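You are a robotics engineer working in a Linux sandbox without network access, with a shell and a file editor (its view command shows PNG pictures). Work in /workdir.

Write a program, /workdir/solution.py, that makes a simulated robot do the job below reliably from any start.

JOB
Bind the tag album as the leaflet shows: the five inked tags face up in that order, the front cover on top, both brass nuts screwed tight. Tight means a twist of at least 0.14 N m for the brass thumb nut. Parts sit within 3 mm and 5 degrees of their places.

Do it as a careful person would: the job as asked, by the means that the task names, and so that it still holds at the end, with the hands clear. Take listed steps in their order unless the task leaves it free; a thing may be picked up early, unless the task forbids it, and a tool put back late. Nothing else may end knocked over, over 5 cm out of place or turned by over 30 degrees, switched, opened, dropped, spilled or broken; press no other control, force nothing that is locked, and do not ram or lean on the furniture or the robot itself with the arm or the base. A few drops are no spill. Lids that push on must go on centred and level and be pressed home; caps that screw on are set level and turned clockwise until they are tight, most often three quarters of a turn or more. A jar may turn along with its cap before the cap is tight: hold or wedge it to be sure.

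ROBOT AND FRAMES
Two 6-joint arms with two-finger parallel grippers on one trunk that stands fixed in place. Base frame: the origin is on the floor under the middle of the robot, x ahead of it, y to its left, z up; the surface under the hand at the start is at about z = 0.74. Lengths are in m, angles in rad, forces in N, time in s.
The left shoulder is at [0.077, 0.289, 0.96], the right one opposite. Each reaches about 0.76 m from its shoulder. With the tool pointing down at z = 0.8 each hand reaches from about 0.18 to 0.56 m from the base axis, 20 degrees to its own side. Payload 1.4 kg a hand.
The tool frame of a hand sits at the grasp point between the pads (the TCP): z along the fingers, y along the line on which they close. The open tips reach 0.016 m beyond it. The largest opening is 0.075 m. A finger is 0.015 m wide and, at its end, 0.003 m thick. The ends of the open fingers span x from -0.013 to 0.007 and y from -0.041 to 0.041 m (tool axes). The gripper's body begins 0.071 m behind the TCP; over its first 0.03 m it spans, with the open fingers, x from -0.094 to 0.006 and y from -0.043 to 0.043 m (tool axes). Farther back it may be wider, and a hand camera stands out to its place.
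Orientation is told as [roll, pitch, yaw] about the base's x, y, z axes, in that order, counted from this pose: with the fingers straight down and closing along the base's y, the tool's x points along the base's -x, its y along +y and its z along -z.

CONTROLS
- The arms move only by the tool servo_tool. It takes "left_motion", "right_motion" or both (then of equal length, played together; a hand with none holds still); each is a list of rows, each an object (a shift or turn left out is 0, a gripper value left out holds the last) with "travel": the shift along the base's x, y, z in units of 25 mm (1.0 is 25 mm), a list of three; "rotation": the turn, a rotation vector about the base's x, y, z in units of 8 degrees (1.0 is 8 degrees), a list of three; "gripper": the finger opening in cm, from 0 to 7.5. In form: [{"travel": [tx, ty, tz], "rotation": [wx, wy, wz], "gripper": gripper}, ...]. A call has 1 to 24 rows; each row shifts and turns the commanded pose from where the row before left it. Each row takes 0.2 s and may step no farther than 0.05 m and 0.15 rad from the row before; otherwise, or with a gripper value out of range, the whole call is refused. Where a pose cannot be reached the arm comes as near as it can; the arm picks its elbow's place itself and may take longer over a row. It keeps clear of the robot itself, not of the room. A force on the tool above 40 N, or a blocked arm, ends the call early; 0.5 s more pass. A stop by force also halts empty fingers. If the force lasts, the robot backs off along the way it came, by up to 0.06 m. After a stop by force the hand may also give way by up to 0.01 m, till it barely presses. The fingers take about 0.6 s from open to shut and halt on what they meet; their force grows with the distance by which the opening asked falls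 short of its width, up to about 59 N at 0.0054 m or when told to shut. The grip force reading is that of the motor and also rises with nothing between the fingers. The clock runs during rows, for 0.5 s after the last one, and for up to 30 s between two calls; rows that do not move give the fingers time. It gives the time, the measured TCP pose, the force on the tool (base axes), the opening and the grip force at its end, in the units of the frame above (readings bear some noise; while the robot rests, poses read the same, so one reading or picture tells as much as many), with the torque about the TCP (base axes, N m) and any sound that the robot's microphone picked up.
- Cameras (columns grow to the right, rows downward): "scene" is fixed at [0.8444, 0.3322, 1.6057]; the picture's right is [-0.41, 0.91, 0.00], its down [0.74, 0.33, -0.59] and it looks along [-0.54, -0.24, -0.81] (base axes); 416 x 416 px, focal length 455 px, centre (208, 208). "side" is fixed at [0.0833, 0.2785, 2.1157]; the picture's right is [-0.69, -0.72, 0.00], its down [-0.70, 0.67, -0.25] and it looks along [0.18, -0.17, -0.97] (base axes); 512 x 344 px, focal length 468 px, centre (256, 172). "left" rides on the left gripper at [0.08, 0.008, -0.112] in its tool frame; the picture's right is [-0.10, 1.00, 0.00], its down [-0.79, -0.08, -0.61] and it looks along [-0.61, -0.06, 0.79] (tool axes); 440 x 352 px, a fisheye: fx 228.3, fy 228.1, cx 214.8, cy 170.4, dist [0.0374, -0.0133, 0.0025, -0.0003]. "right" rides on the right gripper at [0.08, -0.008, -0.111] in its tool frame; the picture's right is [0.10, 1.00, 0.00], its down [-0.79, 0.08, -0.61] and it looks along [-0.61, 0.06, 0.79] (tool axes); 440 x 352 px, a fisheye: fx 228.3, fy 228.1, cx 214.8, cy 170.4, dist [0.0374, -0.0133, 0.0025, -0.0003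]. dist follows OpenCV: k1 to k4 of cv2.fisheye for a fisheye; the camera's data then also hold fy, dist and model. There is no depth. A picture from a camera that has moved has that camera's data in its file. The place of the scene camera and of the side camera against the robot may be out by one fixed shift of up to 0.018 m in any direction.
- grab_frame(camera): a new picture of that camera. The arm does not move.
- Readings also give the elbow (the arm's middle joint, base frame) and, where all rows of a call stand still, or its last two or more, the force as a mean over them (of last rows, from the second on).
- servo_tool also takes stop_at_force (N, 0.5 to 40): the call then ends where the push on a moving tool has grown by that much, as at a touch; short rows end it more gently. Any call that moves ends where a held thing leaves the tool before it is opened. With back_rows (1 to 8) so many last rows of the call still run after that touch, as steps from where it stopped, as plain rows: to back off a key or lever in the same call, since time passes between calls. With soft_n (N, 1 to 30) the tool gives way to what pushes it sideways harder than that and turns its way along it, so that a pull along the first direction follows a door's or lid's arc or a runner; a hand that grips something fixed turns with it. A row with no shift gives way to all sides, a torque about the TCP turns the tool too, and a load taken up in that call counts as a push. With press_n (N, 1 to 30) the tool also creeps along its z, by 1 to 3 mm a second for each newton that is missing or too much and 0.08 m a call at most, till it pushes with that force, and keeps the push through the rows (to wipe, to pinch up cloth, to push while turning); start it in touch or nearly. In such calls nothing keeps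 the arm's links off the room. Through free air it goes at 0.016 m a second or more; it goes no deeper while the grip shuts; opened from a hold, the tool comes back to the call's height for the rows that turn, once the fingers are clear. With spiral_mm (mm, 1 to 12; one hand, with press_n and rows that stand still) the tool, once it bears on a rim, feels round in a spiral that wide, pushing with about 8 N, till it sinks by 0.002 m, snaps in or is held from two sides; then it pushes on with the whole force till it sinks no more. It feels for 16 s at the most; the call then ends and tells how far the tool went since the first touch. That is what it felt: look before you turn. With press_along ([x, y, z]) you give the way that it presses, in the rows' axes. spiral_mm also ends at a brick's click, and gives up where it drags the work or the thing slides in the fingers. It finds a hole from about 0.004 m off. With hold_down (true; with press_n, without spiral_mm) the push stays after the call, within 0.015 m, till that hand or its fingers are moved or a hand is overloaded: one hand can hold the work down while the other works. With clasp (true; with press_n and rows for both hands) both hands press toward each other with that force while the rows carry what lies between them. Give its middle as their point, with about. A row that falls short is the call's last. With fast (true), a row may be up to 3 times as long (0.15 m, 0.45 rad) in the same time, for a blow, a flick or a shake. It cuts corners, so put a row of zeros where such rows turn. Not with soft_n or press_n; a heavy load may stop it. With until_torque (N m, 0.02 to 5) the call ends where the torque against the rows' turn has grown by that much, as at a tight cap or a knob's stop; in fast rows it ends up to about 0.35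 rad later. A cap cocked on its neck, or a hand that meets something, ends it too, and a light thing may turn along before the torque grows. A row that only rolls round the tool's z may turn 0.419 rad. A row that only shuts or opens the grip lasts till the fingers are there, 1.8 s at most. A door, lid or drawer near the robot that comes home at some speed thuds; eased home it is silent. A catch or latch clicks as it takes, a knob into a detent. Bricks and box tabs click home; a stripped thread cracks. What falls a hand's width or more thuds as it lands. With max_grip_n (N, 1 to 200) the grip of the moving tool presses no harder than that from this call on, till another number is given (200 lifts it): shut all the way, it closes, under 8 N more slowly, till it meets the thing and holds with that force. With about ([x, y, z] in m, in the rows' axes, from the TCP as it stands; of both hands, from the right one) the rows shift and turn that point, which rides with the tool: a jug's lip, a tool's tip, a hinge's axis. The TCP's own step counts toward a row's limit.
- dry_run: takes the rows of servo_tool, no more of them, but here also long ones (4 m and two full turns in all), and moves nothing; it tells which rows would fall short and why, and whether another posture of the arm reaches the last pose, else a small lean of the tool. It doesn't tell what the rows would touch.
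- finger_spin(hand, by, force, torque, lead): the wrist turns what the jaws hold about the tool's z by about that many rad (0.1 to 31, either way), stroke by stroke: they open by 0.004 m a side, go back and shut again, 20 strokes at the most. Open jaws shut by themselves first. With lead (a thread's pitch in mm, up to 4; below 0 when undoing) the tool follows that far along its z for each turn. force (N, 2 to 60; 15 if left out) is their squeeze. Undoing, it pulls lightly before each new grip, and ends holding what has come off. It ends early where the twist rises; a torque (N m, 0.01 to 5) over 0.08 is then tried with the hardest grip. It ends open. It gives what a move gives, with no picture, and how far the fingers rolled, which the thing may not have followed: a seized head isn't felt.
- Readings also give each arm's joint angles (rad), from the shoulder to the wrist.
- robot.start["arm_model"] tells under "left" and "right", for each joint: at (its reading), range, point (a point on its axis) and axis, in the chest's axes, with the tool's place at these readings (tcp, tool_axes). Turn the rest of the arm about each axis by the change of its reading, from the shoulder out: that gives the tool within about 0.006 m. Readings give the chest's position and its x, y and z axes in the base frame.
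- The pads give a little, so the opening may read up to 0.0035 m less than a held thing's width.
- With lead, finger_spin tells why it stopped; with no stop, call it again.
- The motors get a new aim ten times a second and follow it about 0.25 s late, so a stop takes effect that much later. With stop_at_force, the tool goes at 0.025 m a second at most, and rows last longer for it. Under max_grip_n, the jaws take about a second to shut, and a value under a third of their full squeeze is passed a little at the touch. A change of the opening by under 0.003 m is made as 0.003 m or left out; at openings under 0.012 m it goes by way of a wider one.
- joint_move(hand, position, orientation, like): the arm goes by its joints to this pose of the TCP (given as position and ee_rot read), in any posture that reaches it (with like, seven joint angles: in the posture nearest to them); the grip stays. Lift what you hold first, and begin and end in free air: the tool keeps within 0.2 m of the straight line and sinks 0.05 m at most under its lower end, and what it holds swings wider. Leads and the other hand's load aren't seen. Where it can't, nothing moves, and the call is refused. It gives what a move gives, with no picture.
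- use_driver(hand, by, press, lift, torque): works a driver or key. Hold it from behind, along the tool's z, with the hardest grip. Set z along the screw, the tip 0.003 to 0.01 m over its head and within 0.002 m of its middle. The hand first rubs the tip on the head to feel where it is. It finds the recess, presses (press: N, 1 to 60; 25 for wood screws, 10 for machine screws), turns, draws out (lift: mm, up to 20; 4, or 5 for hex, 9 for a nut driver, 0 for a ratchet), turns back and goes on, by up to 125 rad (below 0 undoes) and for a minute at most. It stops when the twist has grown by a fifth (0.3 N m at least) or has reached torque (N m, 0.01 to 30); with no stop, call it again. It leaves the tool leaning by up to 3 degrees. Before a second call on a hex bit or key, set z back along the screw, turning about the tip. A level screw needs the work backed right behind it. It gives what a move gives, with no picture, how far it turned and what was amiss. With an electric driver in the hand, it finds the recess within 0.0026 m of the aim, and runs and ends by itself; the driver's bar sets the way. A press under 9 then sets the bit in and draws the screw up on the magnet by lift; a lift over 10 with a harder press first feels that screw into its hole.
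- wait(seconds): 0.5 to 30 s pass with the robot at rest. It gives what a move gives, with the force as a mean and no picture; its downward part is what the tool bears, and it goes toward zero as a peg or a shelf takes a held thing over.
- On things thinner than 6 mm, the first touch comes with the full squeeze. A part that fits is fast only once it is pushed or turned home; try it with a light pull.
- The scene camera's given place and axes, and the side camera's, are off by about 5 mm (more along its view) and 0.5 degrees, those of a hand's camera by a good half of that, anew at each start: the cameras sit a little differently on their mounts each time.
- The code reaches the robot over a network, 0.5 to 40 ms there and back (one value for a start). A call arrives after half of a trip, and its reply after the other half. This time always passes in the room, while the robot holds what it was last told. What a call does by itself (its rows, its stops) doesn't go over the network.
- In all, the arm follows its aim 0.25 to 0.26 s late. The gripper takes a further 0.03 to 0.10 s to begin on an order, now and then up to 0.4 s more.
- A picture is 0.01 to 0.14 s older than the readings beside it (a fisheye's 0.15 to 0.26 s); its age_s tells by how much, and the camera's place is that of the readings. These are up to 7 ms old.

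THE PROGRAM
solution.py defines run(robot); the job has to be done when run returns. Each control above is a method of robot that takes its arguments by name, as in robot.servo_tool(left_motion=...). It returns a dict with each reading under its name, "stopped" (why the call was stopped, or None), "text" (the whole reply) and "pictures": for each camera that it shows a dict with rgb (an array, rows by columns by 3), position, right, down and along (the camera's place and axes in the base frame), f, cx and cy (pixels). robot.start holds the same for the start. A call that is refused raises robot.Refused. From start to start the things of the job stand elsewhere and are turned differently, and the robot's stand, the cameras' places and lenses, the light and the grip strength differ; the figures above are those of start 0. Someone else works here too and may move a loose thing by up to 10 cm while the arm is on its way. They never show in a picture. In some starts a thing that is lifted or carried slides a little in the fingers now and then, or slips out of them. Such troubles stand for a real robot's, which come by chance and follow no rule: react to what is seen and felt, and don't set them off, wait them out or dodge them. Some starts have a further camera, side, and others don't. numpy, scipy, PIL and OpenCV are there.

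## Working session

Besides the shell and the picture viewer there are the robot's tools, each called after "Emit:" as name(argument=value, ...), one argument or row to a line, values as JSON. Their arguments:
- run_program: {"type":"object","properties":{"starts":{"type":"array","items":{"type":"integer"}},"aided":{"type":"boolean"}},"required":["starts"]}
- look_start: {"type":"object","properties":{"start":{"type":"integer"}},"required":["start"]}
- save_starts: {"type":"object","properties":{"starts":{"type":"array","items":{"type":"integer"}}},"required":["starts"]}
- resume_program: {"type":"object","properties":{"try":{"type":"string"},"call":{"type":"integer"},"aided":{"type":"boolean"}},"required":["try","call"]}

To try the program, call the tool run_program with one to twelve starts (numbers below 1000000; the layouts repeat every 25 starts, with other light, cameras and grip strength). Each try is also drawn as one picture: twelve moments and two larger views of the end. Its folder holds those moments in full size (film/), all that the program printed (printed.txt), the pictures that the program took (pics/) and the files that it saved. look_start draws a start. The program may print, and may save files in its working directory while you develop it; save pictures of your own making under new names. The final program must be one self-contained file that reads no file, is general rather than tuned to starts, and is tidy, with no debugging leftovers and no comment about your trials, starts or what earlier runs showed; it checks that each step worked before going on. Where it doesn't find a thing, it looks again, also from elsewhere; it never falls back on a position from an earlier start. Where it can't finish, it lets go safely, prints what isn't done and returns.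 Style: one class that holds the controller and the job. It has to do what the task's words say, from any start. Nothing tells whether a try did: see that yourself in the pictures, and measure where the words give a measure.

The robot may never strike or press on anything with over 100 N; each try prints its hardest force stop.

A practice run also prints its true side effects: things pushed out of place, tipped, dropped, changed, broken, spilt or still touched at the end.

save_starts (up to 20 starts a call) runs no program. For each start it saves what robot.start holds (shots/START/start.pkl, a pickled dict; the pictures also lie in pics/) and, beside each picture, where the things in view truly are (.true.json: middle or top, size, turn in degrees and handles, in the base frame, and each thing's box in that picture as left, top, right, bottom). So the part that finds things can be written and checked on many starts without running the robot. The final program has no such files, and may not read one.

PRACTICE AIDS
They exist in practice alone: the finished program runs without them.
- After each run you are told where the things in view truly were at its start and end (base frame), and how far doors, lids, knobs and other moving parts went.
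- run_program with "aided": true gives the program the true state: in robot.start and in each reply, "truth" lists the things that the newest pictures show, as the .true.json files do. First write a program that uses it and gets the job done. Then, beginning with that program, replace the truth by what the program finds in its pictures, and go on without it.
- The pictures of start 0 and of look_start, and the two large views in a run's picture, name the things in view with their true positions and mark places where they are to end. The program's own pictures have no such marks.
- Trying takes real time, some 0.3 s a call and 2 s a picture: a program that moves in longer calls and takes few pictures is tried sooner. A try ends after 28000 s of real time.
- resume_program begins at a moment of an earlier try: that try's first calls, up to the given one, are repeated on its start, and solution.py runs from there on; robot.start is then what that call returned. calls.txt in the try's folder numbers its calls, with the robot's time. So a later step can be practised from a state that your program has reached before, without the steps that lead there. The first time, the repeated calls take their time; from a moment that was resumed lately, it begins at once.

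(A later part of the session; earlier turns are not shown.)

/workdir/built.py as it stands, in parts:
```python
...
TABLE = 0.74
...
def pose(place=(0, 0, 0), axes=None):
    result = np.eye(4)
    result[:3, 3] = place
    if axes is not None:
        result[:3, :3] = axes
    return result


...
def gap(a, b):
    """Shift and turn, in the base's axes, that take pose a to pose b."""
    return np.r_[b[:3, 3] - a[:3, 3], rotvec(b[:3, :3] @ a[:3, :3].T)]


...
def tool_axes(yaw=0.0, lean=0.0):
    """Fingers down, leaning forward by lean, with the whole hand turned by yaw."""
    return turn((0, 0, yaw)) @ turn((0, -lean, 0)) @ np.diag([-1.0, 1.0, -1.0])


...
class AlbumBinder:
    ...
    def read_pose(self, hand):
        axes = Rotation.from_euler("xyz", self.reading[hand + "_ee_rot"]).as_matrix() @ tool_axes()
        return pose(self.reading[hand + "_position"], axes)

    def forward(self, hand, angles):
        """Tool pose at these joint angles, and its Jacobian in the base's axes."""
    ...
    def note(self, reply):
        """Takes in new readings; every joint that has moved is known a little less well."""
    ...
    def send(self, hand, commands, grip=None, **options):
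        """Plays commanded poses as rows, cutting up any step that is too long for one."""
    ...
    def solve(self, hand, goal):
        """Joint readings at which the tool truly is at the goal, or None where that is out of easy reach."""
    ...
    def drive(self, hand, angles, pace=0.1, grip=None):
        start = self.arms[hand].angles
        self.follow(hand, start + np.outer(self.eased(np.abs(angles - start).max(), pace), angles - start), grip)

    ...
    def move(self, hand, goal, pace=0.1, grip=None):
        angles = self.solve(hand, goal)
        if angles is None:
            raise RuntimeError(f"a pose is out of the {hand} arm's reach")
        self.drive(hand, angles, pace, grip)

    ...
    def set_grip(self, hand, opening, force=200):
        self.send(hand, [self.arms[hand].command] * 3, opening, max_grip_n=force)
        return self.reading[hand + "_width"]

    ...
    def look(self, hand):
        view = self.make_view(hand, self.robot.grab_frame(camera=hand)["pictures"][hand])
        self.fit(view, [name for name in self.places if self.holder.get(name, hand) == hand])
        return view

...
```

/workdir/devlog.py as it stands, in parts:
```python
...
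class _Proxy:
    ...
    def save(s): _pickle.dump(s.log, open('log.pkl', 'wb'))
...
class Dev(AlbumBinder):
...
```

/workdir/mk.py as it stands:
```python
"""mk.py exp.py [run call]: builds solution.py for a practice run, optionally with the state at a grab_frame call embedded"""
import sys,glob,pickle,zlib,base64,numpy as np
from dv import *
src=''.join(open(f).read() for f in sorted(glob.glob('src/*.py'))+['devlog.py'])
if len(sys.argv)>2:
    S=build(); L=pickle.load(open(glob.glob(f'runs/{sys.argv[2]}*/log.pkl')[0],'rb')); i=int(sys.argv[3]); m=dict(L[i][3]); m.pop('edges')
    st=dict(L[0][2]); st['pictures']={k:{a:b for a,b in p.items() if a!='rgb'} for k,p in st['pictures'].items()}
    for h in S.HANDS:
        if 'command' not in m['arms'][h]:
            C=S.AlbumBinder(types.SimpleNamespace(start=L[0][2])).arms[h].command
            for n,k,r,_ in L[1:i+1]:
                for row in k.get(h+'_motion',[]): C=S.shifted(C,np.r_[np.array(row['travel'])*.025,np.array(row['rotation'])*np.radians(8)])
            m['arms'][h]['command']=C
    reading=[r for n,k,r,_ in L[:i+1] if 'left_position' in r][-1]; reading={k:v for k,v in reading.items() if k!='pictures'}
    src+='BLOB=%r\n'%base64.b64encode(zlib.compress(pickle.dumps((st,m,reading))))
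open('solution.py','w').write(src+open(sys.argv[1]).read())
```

View /workdir/v/a.png

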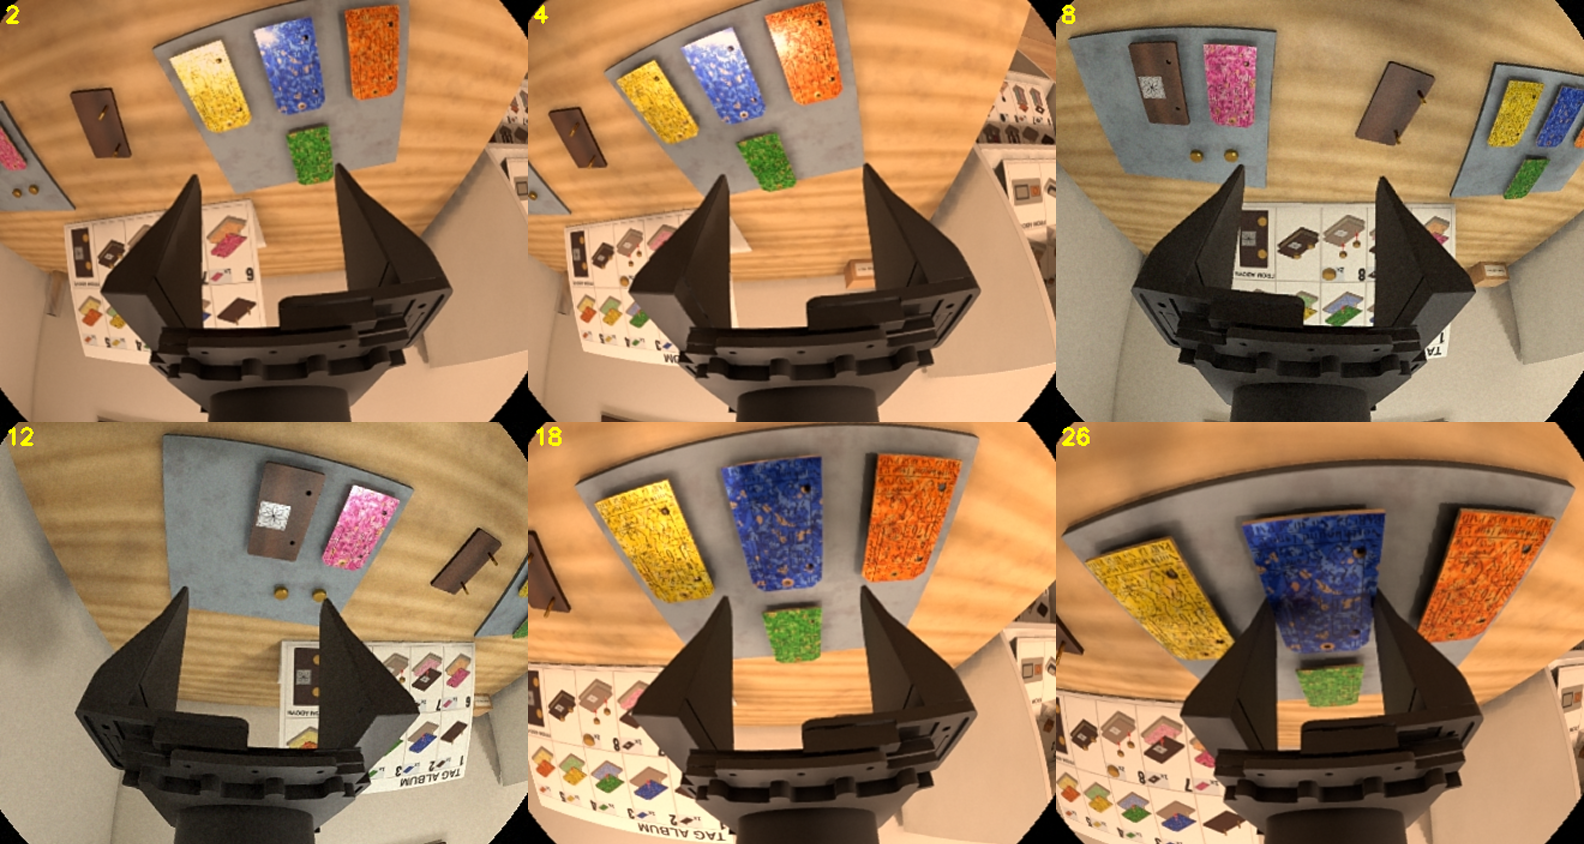

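```bash
cd /workdir; cp -r src src_v1; cat > exp17.py <<'E'

def sight_pose(b,hand,point,distance):
    arm=b.arms[hand]; x,y=np.array(point[:2])-arm.points[0,:2]
    sight=arm.mount[:3,3]+distance*np.array([-np.sin(.35),0,np.cos(.35)])
    for lean in (.1,.2,.3,.4,.5,.6):
        axes=tool_axes(np.arctan2(y,x),lean); goal=pose(point-axes@sight,axes)
        if b.solve(hand,goal) is not None: return goal
def run(robot):
    p=_Proxy(robot); b=Dev(p)
    try:
        def park(h,sg): b.move(h,pose((.24,.45*sg,.93),tool_axes(.6*sg,.1)),.14)
        park('right',-1)
        for h,sg in (('left',1),('right',-1)):
            for x,y in ((.42,.33),(.42,.18),(.40,.02),(.53,.05),(.55,.22),(.53,.36)):
                g=sight_pose(b,h,np.array([x,y*sg,TABLE]),.3)
                if g is None: print('no pose',x,y); continue
                b.move(h,g,.14); b.look(h)
            park(h,sg)
            b.set_grip(h,0,200); print(h,'grip',b.reading[h+'_gripper_force']); b.set_grip(h,.075)
        h='right'; arm=b.arms[h]
        def wiggle():
            out=[]
            q=arm.angles.copy()
            for s in (1,-1,1,-1):
                b.send(h,[b.forward(h,q+s*.06*t)[0] for t in (0,.4,.7,.9,1,1,1)]); out.append(q+s*.06-arm.angles)
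            print('centre',np.mean(out,0)*1000); b.drive(h,q)
        if robot.start['right_position'][1]<-.35:
            wiggle()
            goal=pose((.33,-.3,.9),tool_axes(.2,.3)); rot=Rotation.from_matrix(goal[:3,:3]@tool_axes().T).as_euler('xyz')
            r=b.note(p.joint_move(hand=h,position=goal[:3,3].tolist(),orientation=rot.tolist(),like=b.reading[h+'_joint angles'])); print(r['text'].split('\n')[-1],gap(b.read_pose(h),goal)*1000,r['time_s'])
            arm.command=goal; wiggle(); park(h,-1); wiggle()
    finally: p.save()
E
python mk.py exp17.py
```

```text
(no output)
```

Emit:
run_program(
  starts=[0,1,2,3,4,5,6,7,8,9,10,11],
  aided=true,
)

```text
start 0: the program ran to its end; ended at 79 s after 48 calls; force stops 0; side effects: none; picture: runs/021_start0/film.png
truly, at the start (base frame, m): album back middle [0.459, -0.012, 0.755], turned 113.0 degrees; blue album tag middle [0.346, 0.252, 0.757], turned -86.0 degrees; green album tag middle [0.483, 0.263, 0.757], turned -86.0 degrees; yellow album tag middle [0.352, 0.167, 0.757], turned -86.0 degrees; orange album tag middle [0.339, 0.338, 0.757], turned -86.0 degrees; pink album tag middle [0.363, -0.149, 0.757], turned -101.0 degrees; album front cover middle [0.347, -0.234, 0.758], turned -101.0 degrees; brass thumb nut middle [0.49, -0.189, 0.754], turned 150.0 degrees; brass thumb nut middle [0.458, -0.246, 0.754], turned 79.0 degrees; album tag board middle [0.407, 0.257, 0.748], turned -86.0 degrees; album cover board middle [0.407, -0.246, 0.748], turned -101.0 degrees; album leaflet middle [0.725, 0.075, 0.873], turned -94.0 degrees
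truly, at the end (base frame, m): album back middle [0.459, -0.012, 0.755], turned 113.0 degrees; blue album tag middle [0.346, 0.252, 0.757], turned -86.0 degrees; green album tag middle [0.483, 0.263, 0.757], turned -86.0 degrees; yellow album tag middle [0.352, 0.167, 0.757], turned -86.0 degrees; orange album tag middle [0.339, 0.338, 0.757], turned -86.0 degrees; pink album tag middle [0.363, -0.149, 0.757], turned -101.0 degrees; album front cover middle [0.347, -0.234, 0.758], turned -101.0 degrees; brass thumb nut middle [0.49, -0.189, 0.754], turned 150.0 degrees; brass thumb nut middle [0.458, -0.246, 0.754], turned 79.0 degrees; album tag board middle [0.407, 0.257, 0.748], turned -86.0 degrees; album cover board middle [0.407, -0.246, 0.748], turned -101.0 degrees
left grip 45.4
right grip 37.7
centre [ 0.5 -1.5 -8.  -0.   1.  -1. ]
chest axes: [[1.0, 0.0, 0.0], [0.0, 1.0, 0.0], [0.0, 0.0, 1.0]] [  5.4   1.6   1.7   4.  -47.1  25.6] 55.6
centre [ 1.5 -2.3 -2.3  0.3  2.5  3.3]
centre [ 1.  -4.  -0.8 -2.8  0.5 -0. ]

start 1: the program ran to its end; ended at 80 s after 48 calls; force stops 0; side effects: none; picture: runs/021_start1/film.png
truly, at the start (base frame, m): album back middle [0.489, 0.073, 0.755], turned -8.0 degrees; blue album tag middle [0.488, 0.315, 0.757], turned -90.0 degrees; green album tag middle [0.626, 0.315, 0.757], turned -90.0 degrees; yellow album tag middle [0.488, 0.229, 0.757], turned -90.0 degrees; orange album tag middle [0.488, 0.401, 0.757], turned -90.0 degrees; pink album tag middle [0.491, -0.118, 0.757], turned -79.0 degrees; album front cover middle [0.508, -0.202, 0.758], turned -79.0 degrees; brass thumb nut middle [0.602, -0.102, 0.754], turned 101.0 degrees; brass thumb nut middle [0.616, -0.171, 0.754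], turned 101.0 degrees; album tag board middle [0.55, 0.315, 0.748], turned -90.0 degrees; album cover board middle [0.569, -0.19, 0.748], turned -79.0 degrees
truly, at the end (base frame, m): album back middle [0.489, 0.073, 0.755], turned -8.0 degrees; blue album tag middle [0.488, 0.315, 0.757], turned -90.0 degrees; green album tag middle [0.626, 0.315, 0.757], turned -90.0 degrees; yellow album tag middle [0.488, 0.229, 0.757], turned -90.0 degrees; orange album tag middle [0.488, 0.401, 0.757], turned -90.0 degrees; pink album tag middle [0.491, -0.118, 0.757], turned -79.0 degrees; album front cover middle [0.508, -0.202, 0.758], turned -79.0 degrees; brass thumb nut middle [0.602, -0.102, 0.754], turned 101.0 degrees; brass thumb nut middle [0.616, -0.171, 0.754], turned 101.0 degrees; album tag board middle [0.55, 0.315, 0.748], turned -90.0 degrees
left grip 35.9
right grip 39.3
centre [-2.8 -5.5 -2.8 -1.5 -1.5 -2.5]
chest axes: [[1.0, 0.0001, 0.0], [-0.0001, 1.0, 0.0], [0.0, 0.0, 1.0]] [  4.5   1.7   2.1   5.7 -39.6  19.4] 56.4
centre [ 0.  -3.7 -3.   2.   0.   2.3]
centre [-3.  -1.5 -5.3  0.  -1.  -1.2]

start 2: the program ran to its end; ended at 78 s after 48 calls; force stops 0; side effects: none; picture: runs/021_start2/film.png
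truly, at the start (base frame, m): album back middle [0.394, 0.023, 0.755], turned -46.0 degrees; blue album tag middle [0.36, 0.294, 0.757], turned -103.0 degrees; green album tag middle [0.495, 0.263, 0.757], turned -103.0 degrees; yellow album tag middle [0.341, 0.21, 0.757], turned -103.0 degrees; orange album tag middle [0.379, 0.378, 0.757], turned -103.0 degrees; pink album tag middle [0.359, -0.132, 0.757], turned -97.0 degrees; album front cover middle [0.348, -0.217, 0.758], turned -97.0 degrees; brass thumb nut middle [0.469, -0.152, 0.754], turned 83.0 degrees; brass thumb nut middle [0.46, -0.222, 0.754], turned 83.0 degrees; album cover board middle [0.409, -0.225, 0.748], turned -97.0 degrees; album tag board middle [0.421, 0.28, 0.748], turned -103.0 degrees
truly, at the end (base frame, m): album back middle [0.394, 0.023, 0.755], turned -46.0 degrees; blue album tag middle [0.36, 0.294, 0.757], turned -103.0 degrees; green album tag middle [0.495, 0.263, 0.757], turned -103.0 degrees; yellow album tag middle [0.341, 0.21, 0.757], turned -103.0 degrees; orange album tag middle [0.379, 0.378, 0.757], turned -103.0 degrees; pink album tag middle [0.359, -0.132, 0.757], turned -97.0 degrees; album front cover middle [0.348, -0.217, 0.758], turned -97.0 degrees; brass thumb nut middle [0.469, -0.152, 0.754], turned 83.0 degrees; brass thumb nut middle [0.46, -0.222, 0.754], turned 83.0 degrees; album tag board middle [0.421, 0.28, 0.748], turned -103.0 degrees; album cover board middle [0.409, -0.225, 0.748], turned -97.0 degrees
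left grip 45.0
right grip 45.9
centre [ 0.7 -1.2 -4.  -1.5 -2.2  1.5]
chest axes: [[1.0, 0.0, 0.0], [0.0, 1.0, 0.0], [0.0, 0.0, 1.0]] [  5.2   1.1   2.    4.1 -42.   20.9] 55.3
centre [ 0.7 -4.2 -3.5 -1.  -0.3  1. ]
centre [ 0.7 -2.  -4.  -2.5  0.  -0.5]

start 3: the program ran to its end; ended at 47 s after 31 calls; force stops 0; side effects: none; picture: runs/021_start3/film.png
truly, at the start (base frame, m): album back middle [0.485, 0.03, 0.755], turned -139.0 degrees; blue album tag middle [0.35, 0.269, 0.757], turned -92.0 degrees; green album tag middle [0.488, 0.263, 0.757], turned -92.0 degrees; yellow album tag middle [0.346, 0.183, 0.757], turned -92.0 degrees; orange album tag middle [0.353, 0.355, 0.757], turned -92.0 degrees; pink album tag middle [0.365, -0.101, 0.757], turned -96.0 degrees; album front cover middle [0.355, -0.186, 0.758], turned -96.0 degrees; brass thumb nut middle [0.475, -0.119, 0.754], turned 84.0 degrees; brass thumb nut middle [0.468, -0.188, 0.754], turned 84.0 degrees; album tag board middle [0.412, 0.267, 0.748], turned -92.0 degrees; album cover board middle [0.417, -0.193, 0.748], turned -96.0 degrees; album leaflet middle [0.736, 0.136, 0.873], turned -96.0 degrees
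truly, at the end (base frame, m): album back middle [0.485, 0.03, 0.755], turned -139.0 degrees; blue album tag middle [0.35, 0.269, 0.757], turned -92.0 degrees; green album tag middle [0.488, 0.263, 0.757], turned -92.0 degrees; yellow album tag middle [0.346, 0.183, 0.757], turned -92.0 degrees; orange album tag middle [0.353, 0.355, 0.757], turned -92.0 degrees; pink album tag middle [0.365, -0.101, 0.757], turned -96.0 degrees; album front cover middle [0.355, -0.186, 0.758], turned -96.0 degrees; brass thumb nut middle [0.475, -0.119, 0.754], turned 84.0 degrees; brass thumb nut middle [0.468, -0.188, 0.754], turned 84.0 degrees; album tag board middle [0.412, 0.267, 0.748], turned -92.0 degrees; album cover board middle [0.417, -0.193, 0.748], turned -96.0 degrees
left grip 40.1
right grip 37.3

start 4: the program ran to its end; ended at 46 s after 31 calls; force stops 0; side effects: none; picture: runs/021_start4/film.png
truly, at the start (base frame, m): album back middle [0.462, -0.103, 0.755], turned 89.0 degrees; blue album tag middle [0.44, 0.213, 0.757], turned -88.0 degrees; green album tag middle [0.578, 0.217, 0.757], turned -88.0 degrees; yellow album tag middle [0.443, 0.127, 0.757], turned -88.0 degrees; orange album tag middle [0.438, 0.299, 0.757], turned -88.0 degrees; pink album tag middle [0.416, -0.256, 0.757], turned -85.0 degrees; album front cover middle [0.424, -0.342, 0.758], turned -85.0 degrees; brass thumb nut middle [0.515, -0.24, 0.754], turned -104.0 degrees; brass thumb nut middle [0.531, -0.306, 0.754], turned 80.0 degrees; album tag board middle [0.502, 0.215, 0.748], turned -88.0 degrees; album cover board middle [0.486, -0.336, 0.748], turned -85.0 degrees
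truly, at the end (base frame, m): album back middle [0.462, -0.103, 0.755], turned 89.0 degrees; blue album tag middle [0.44, 0.213, 0.757], turned -88.0 degrees; green album tag middle [0.578, 0.217, 0.757], turned -88.0 degrees; yellow album tag middle [0.443, 0.127, 0.757], turned -88.0 degrees; orange album tag middle [0.438, 0.299, 0.757], turned -88.0 degrees; pink album tag middle [0.416, -0.256, 0.757], turned -85.0 degrees; album front cover middle [0.424, -0.342, 0.758], turned -85.0 degrees; brass thumb nut middle [0.515, -0.24, 0.754], turned -104.0 degrees; brass thumb nut middle [0.531, -0.306, 0.754], turned 80.0 degrees; album cover board middle [0.486, -0.336, 0.748], turned -85.0 degrees; album tag board middle [0.502, 0.215, 0.748], turned -88.0 degrees
left grip 39.4
right grip 37.8

start 5: the program ran to its end; ended at 46 s after 31 calls; force stops 0; side effects: none; picture: runs/021_start5/film.png
truly, at the start (base frame, m): album back middle [0.394, -0.055, 0.755], turned -101.0 degrees; blue album tag middle [0.348, 0.189, 0.757], turned -79.0 degrees; green album tag middle [0.483, 0.217, 0.757], turned -79.0 degrees; yellow album tag middle [0.365, 0.105, 0.757], turned -79.0 degrees; orange album tag middle [0.331, 0.274, 0.757], turned -79.0 degrees; pink album tag middle [0.37, -0.242, 0.757], turned -97.0 degrees; album front cover middle [0.36, -0.327, 0.758], turned -97.0 degrees; brass thumb nut middle [0.481, -0.261, 0.754], turned 83.0 degrees; brass thumb nut middle [0.483, -0.315, 0.754], turned 160.0 degrees; album tag board middle [0.408, 0.202, 0.748], turned -79.0 degrees; album cover board middle [0.422, -0.335, 0.748], turned -97.0 degrees; album leaflet middle [0.696, -0.079, 0.873], turned -85.0 degrees
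truly, at the end (base frame, m): album back middle [0.394, -0.055, 0.755], turned -101.0 degrees; blue album tag middle [0.348, 0.189, 0.757], turned -79.0 degrees; green album tag middle [0.483, 0.217, 0.757], turned -79.0 degrees; yellow album tag middle [0.365, 0.105, 0.757], turned -79.0 degrees; orange album tag middle [0.331, 0.274, 0.757], turned -79.0 degrees; pink album tag middle [0.37, -0.242, 0.757], turned -97.0 degrees; album front cover middle [0.36, -0.327, 0.758], turned -97.0 degrees; brass thumb nut middle [0.481, -0.261, 0.754], turned 83.0 degrees; brass thumb nut middle [0.483, -0.315, 0.754], turned 160.0 degrees; album cover board middle [0.422, -0.335, 0.748], turned -97.0 degrees; album tag board middle [0.408, 0.202, 0.748], turned -79.0 degrees
left grip 39.4
right grip 44.7

start 6: the program ran to its end; ended at 46 s after 31 calls; force stops 0; side effects: none; picture: runs/021_start6/film.png
truly, at the start (base frame, m): album back middle [0.321, 0.014, 0.755], turned 68.0 degrees; blue album tag middle [0.31, 0.25, 0.757], turned -90.0 degrees; green album tag middle [0.448, 0.249, 0.757], turned -90.0 degrees; yellow album tag middle [0.31, 0.164, 0.757], turned -90.0 degrees; orange album tag middle [0.311, 0.336, 0.757], turned -90.0 degrees; pink album tag middle [0.335, -0.189, 0.757], turned -89.0 degrees; album front cover middle [0.336, -0.275, 0.758], turned -89.0 degrees; brass thumb nut middle [0.447, -0.193, 0.754], turned 91.0 degrees; brass thumb nut middle [0.448, -0.263, 0.754], turned 91.0 degrees; album tag board middle [0.372, 0.25, 0.748], turned -90.0 degrees; album cover board middle [0.398, -0.274, 0.748], turned -89.0 degrees; album leaflet middle [0.664, 0.106, 0.873], turned -77.0 degrees
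truly, at the end (base frame, m): album back middle [0.321, 0.014, 0.755], turned 68.0 degrees; blue album tag middle [0.31, 0.25, 0.757], turned -90.0 degrees; green album tag middle [0.448, 0.249, 0.757], turned -90.0 degrees; yellow album tag middle [0.31, 0.164, 0.757], turned -90.0 degrees; orange album tag middle [0.311, 0.336, 0.757], turned -90.0 degrees; pink album tag middle [0.335, -0.189, 0.757], turned -89.0 degrees; album front cover middle [0.336, -0.275, 0.758], turned -89.0 degrees; brass thumb nut middle [0.447, -0.193, 0.754], turned 91.0 degrees; brass thumb nut middle [0.448, -0.263, 0.754], turned 91.0 degrees; album tag board middle [0.372, 0.25, 0.748], turned -90.0 degrees; album cover board middle [0.398, -0.274, 0.748], turned -89.0 degrees
left grip 38.6
right grip 33.7

start 7: the program ran to its end; ended at 79 s after 48 calls; force stops 0; side effects: none; picture: runs/021_start7/film.png
truly, at the start (base frame, m): album back middle [0.495, -0.047, 0.755], turned 106.0 degrees; blue album tag middle [0.509, 0.211, 0.757], turned -89.0 degrees; green album tag middle [0.647, 0.213, 0.757], turned -89.0 degrees; yellow album tag middle [0.51, 0.125, 0.757], turned -89.0 degrees; orange album tag middle [0.507, 0.297, 0.757], turned -89.0 degrees; pink album tag middle [0.523, -0.247, 0.757], turned -87.0 degrees; album front cover middle [0.526, -0.333, 0.758], turned -87.0 degrees; brass thumb nut middle [0.635, -0.248, 0.754], turned 93.0 degrees; brass thumb nut middle [0.638, -0.318, 0.754], turned 93.0 degrees; album cover board middle [0.588, -0.33, 0.748], turned -87.0 degrees
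truly, at the end (base frame, m): album back middle [0.495, -0.047, 0.755], turned 106.0 degrees; blue album tag middle [0.509, 0.211, 0.757], turned -89.0 degrees; green album tag middle [0.647, 0.213, 0.757], turned -89.0 degrees; yellow album tag middle [0.51, 0.125, 0.757], turned -89.0 degrees; orange album tag middle [0.507, 0.297, 0.757], turned -89.0 degrees; pink album tag middle [0.523, -0.247, 0.757], turned -87.0 degrees; album front cover middle [0.526, -0.333, 0.758], turned -87.0 degrees; brass thumb nut middle [0.635, -0.248, 0.754], turned 93.0 degrees; brass thumb nut middle [0.638, -0.318, 0.754], turned 93.0 degrees; album cover board middle [0.588, -0.33, 0.748], turned -87.0 degrees; album tag board middle [0.571, 0.212, 0.748], turned -89.0 degrees
left grip 45.1
right grip 42.5
centre [ 0.5  0.3 -3.3 -2.   0.8  0.3]
chest axes: [[1.0, 0.0, 0.0], [0.0, 1.0, 0.0], [0.0, 0.0, 1.0]] [  3.9   1.5  -0.5   1.5 -33.3  20.6] 55.7
centre [ 3.8 -3.2 -2.8 -1.5  1.7  1.8]
centre [-2.8 -4.5 -0.2 -1.7 -1.5 -2.5]

start 8: the program ran to its end; ended at 45 s after 31 calls; force stops 0; side effects: none; picture: runs/021_start8/film.png
truly, at the start (base frame, m): album back middle [0.411, 0.06, 0.755], turned 80.0 degrees; blue album tag middle [0.345, 0.259, 0.757], turned -86.0 degrees; green album tag middle [0.483, 0.268, 0.757], turned -86.0 degrees; yellow album tag middle [0.35, 0.174, 0.757], turned -86.0 degrees; orange album tag middle [0.339, 0.345, 0.757], turned -86.0 degrees; pink album tag middle [0.372, -0.163, 0.757], turned -89.0 degrees; album front cover middle [0.374, -0.249, 0.758], turned -89.0 degrees; brass thumb nut middle [0.485, -0.167, 0.754], turned 91.0 degrees; brass thumb nut middle [0.491, -0.218, 0.754], turned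 152.0 degrees; album tag board middle [0.407, 0.263, 0.748], turned -86.0 degrees; album cover board middle [0.436, -0.248, 0.748], turned -89.0 degrees
truly, at the end (base frame, m): album back middle [0.411, 0.06, 0.755], turned 80.0 degrees; blue album tag middle [0.345, 0.259, 0.757], turned -86.0 degrees; green album tag middle [0.483, 0.268, 0.757], turned -86.0 degrees; yellow album tag middle [0.35, 0.174, 0.757], turned -86.0 degrees; orange album tag middle [0.339, 0.345, 0.757], turned -86.0 degrees; pink album tag middle [0.372, -0.163, 0.757], turned -89.0 degrees; album front cover middle [0.374, -0.249, 0.758], turned -89.0 degrees; brass thumb nut middle [0.485, -0.167, 0.754], turned 91.0 degrees; brass thumb nut middle [0.491, -0.218, 0.754], turned 152.0 degrees; album tag board middle [0.407, 0.263, 0.748], turned -86.0 degrees; album cover board middle [0.436, -0.248, 0.748], turned -89.0 degrees
left grip 41.7
right grip 43.3

start 9: the program ran to its end; ended at 79 s after 48 calls; force stops 0; side effects: none; picture: runs/021_start9/film.png
truly, at the start (base frame, m): album back middle [0.548, 0.065, 0.755], turned 122.0 degrees; blue album tag middle [0.457, 0.311, 0.757], turned -86.0 degrees; green album tag middle [0.595, 0.32, 0.757], turned -86.0 degrees; yellow album tag middle [0.463, 0.225, 0.757], turned -86.0 degrees; orange album tag middle [0.451, 0.397, 0.757], turned -86.0 degrees; pink album tag middle [0.468, -0.114, 0.757], turned -108.0 degrees; album front cover middle [0.441, -0.195, 0.758], turned -108.0 degrees; brass thumb nut middle [0.572, -0.154, 0.754], turned 72.0 degrees; brass thumb nut middle [0.551, -0.221, 0.754], turned 72.0 degrees; album tag board middle [0.519, 0.315, 0.748], turned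 -86.0 degrees; album cover board middle [0.5, -0.215, 0.748], turned -108.0 degrees
truly, at the end (base frame, m): album back middle [0.548, 0.065, 0.755], turned 122.0 degrees; blue album tag middle [0.457, 0.311, 0.757], turned -86.0 degrees; green album tag middle [0.595, 0.32, 0.757], turned -86.0 degrees; yellow album tag middle [0.463, 0.225, 0.757], turned -86.0 degrees; orange album tag middle [0.451, 0.397, 0.757], turned -86.0 degrees; pink album tag middle [0.468, -0.114, 0.757], turned -108.0 degrees; album front cover middle [0.441, -0.195, 0.758], turned -108.0 degrees; brass thumb nut middle [0.572, -0.154, 0.754], turned 72.0 degrees; brass thumb nut middle [0.551, -0.221, 0.754], turned 72.0 degrees; album tag board middle [0.519, 0.315, 0.748], turned -86.0 degrees; album cover board middle [0.5, -0.215, 0.748], turned -108.0 degrees
left grip 38.7
right grip 40.6
centre [-2.3 -3.  -2.2 -1.  -0.2  0.8]
chest axes: [[1.0, 0.0, 0.0], [0.0, 1.0, 0.0], [0.0, 0.0, 1.0]] [  2.9   1.9  -1.9   5.4 -23.4  29.3] 55.7
centre [ 0.5 -1.7 -3.7 -1.8 -0.3  2. ]
centre [ 1.7 -3.2 -2.8  1.   1.5 -0.5]

start 10: the program ran to its end; ended at 78 s after 48 calls; force stops 0; side effects: none; picture: runs/021_start10/film.png
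truly, at the start (base frame, m): album back middle [0.338, 0.039, 0.755], turned 64.0 degrees; blue album tag middle [0.35, 0.258, 0.757], turned -86.0 degrees; green album tag middle [0.487, 0.269, 0.757], turned -86.0 degrees; yellow album tag middle [0.356, 0.172, 0.757], turned -86.0 degrees; orange album tag middle [0.343, 0.344, 0.757], turned -86.0 degrees; pink album tag middle [0.358, -0.155, 0.757], turned -87.0 degrees; album front cover middle [0.363, -0.241, 0.758], turned -87.0 degrees; brass thumb nut middle [0.485, -0.159, 0.754], turned -46.0 degrees; brass thumb nut middle [0.474, -0.225, 0.754], turned 93.0 degrees; album tag board middle [0.411, 0.263, 0.748], turned -86.0 degrees; album cover board middle [0.425, -0.238, 0.748], turned -87.0 degrees; album leaflet middle [0.689, 0.007, 0.873], turned -93.0 degrees
truly, at the end (base frame, m): album back middle [0.338, 0.039, 0.755], turned 64.0 degrees; blue album tag middle [0.35, 0.258, 0.757], turned -86.0 degrees; green album tag middle [0.487, 0.269, 0.757], turned -86.0 degrees; yellow album tag middle [0.356, 0.172, 0.757], turned -86.0 degrees; orange album tag middle [0.343, 0.344, 0.757], turned -86.0 degrees; pink album tag middle [0.358, -0.155, 0.757], turned -87.0 degrees; album front cover middle [0.363, -0.241, 0.758], turned -87.0 degrees; brass thumb nut middle [0.485, -0.159, 0.754], turned -46.0 degrees; brass thumb nut middle [0.474, -0.225, 0.754], turned 93.0 degrees; album tag board middle [0.411, 0.263, 0.748], turned -86.0 degrees; album cover board middle [0.425, -0.238, 0.748], turned -87.0 degrees
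left grip 43.7
right grip 40.8
centre [ 0.5  1.  -7.3 -0.5  0.   0.2]
chest axes: [[1.0, 0.0, 0.0], [0.0, 1.0, 0.0], [0.0, 0.0, 1.0]] [  2.7   2.1  -1.    2.9 -25.9  28.4] 55.0
centre [-1.2  0.8 -3.7 -0.8 -0.8 -1. ]
centre [ 1.7 -4.8  1.2 -4.7  0.8  3.8]

start 11: the program ran to its end; ended at 46 s after 31 calls; force stops 0; side effects: none; picture: runs/021_start11/film.png
truly, at the start (base frame, m): album back middle [0.465, -0.083, 0.755], turned 97.0 degrees; blue album tag middle [0.342, 0.143, 0.757], turned -88.0 degrees; green album tag middle [0.48, 0.149, 0.757], turned -88.0 degrees; yellow album tag middle [0.346, 0.057, 0.757], turned -88.0 degrees; orange album tag middle [0.338, 0.229, 0.757], turned -88.0 degrees; pink album tag middle [0.348, -0.285, 0.757], turned -94.0 degrees; album front cover middle [0.342, -0.371, 0.758], turned -94.0 degrees; brass thumb nut middle [0.446, -0.294, 0.754], turned 54.0 degrees; brass thumb nut middle [0.455, -0.368, 0.754], turned 86.0 degrees; album cover board middle [0.404, -0.375, 0.748], turned -94.0 degrees; album tag board middle [0.404, 0.146, 0.748], turned -88.0 degrees; album leaflet middle [0.699, -0.141, 0.873], turned -102.0 degrees
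truly, at the end (base frame, m): album back middle [0.465, -0.083, 0.755], turned 97.0 degrees; blue album tag middle [0.342, 0.143, 0.757], turned -88.0 degrees; green album tag middle [0.48, 0.149, 0.757], turned -88.0 degrees; yellow album tag middle [0.346, 0.057, 0.757], turned -88.0 degrees; orange album tag middle [0.338, 0.229, 0.757], turned -88.0 degrees; pink album tag middle [0.348, -0.285, 0.757], turned -94.0 degrees; album front cover middle [0.342, -0.371, 0.758], turned -94.0 degrees; brass thumb nut middle [0.446, -0.294, 0.754], turned 54.0 degrees; brass thumb nut middle [0.455, -0.368, 0.754], turned 86.0 degrees; album cover board middle [0.404, -0.375, 0.748], turned -94.0 degrees; album tag board middle [0.404, 0.146, 0.748], turned -88.0 degrees
left grip 40.6
right grip 29.2
```

```bash
cd /workdir; python - <<'E'
s=open('exp17.py').read()
a=s.index("            b.set_grip(h,0,200); print"); z=s.index("    finally")
open('exp17.py','w').write(s[:a]+s[z:])
E
python mk.py exp17.py
```

```text
(no output)
```

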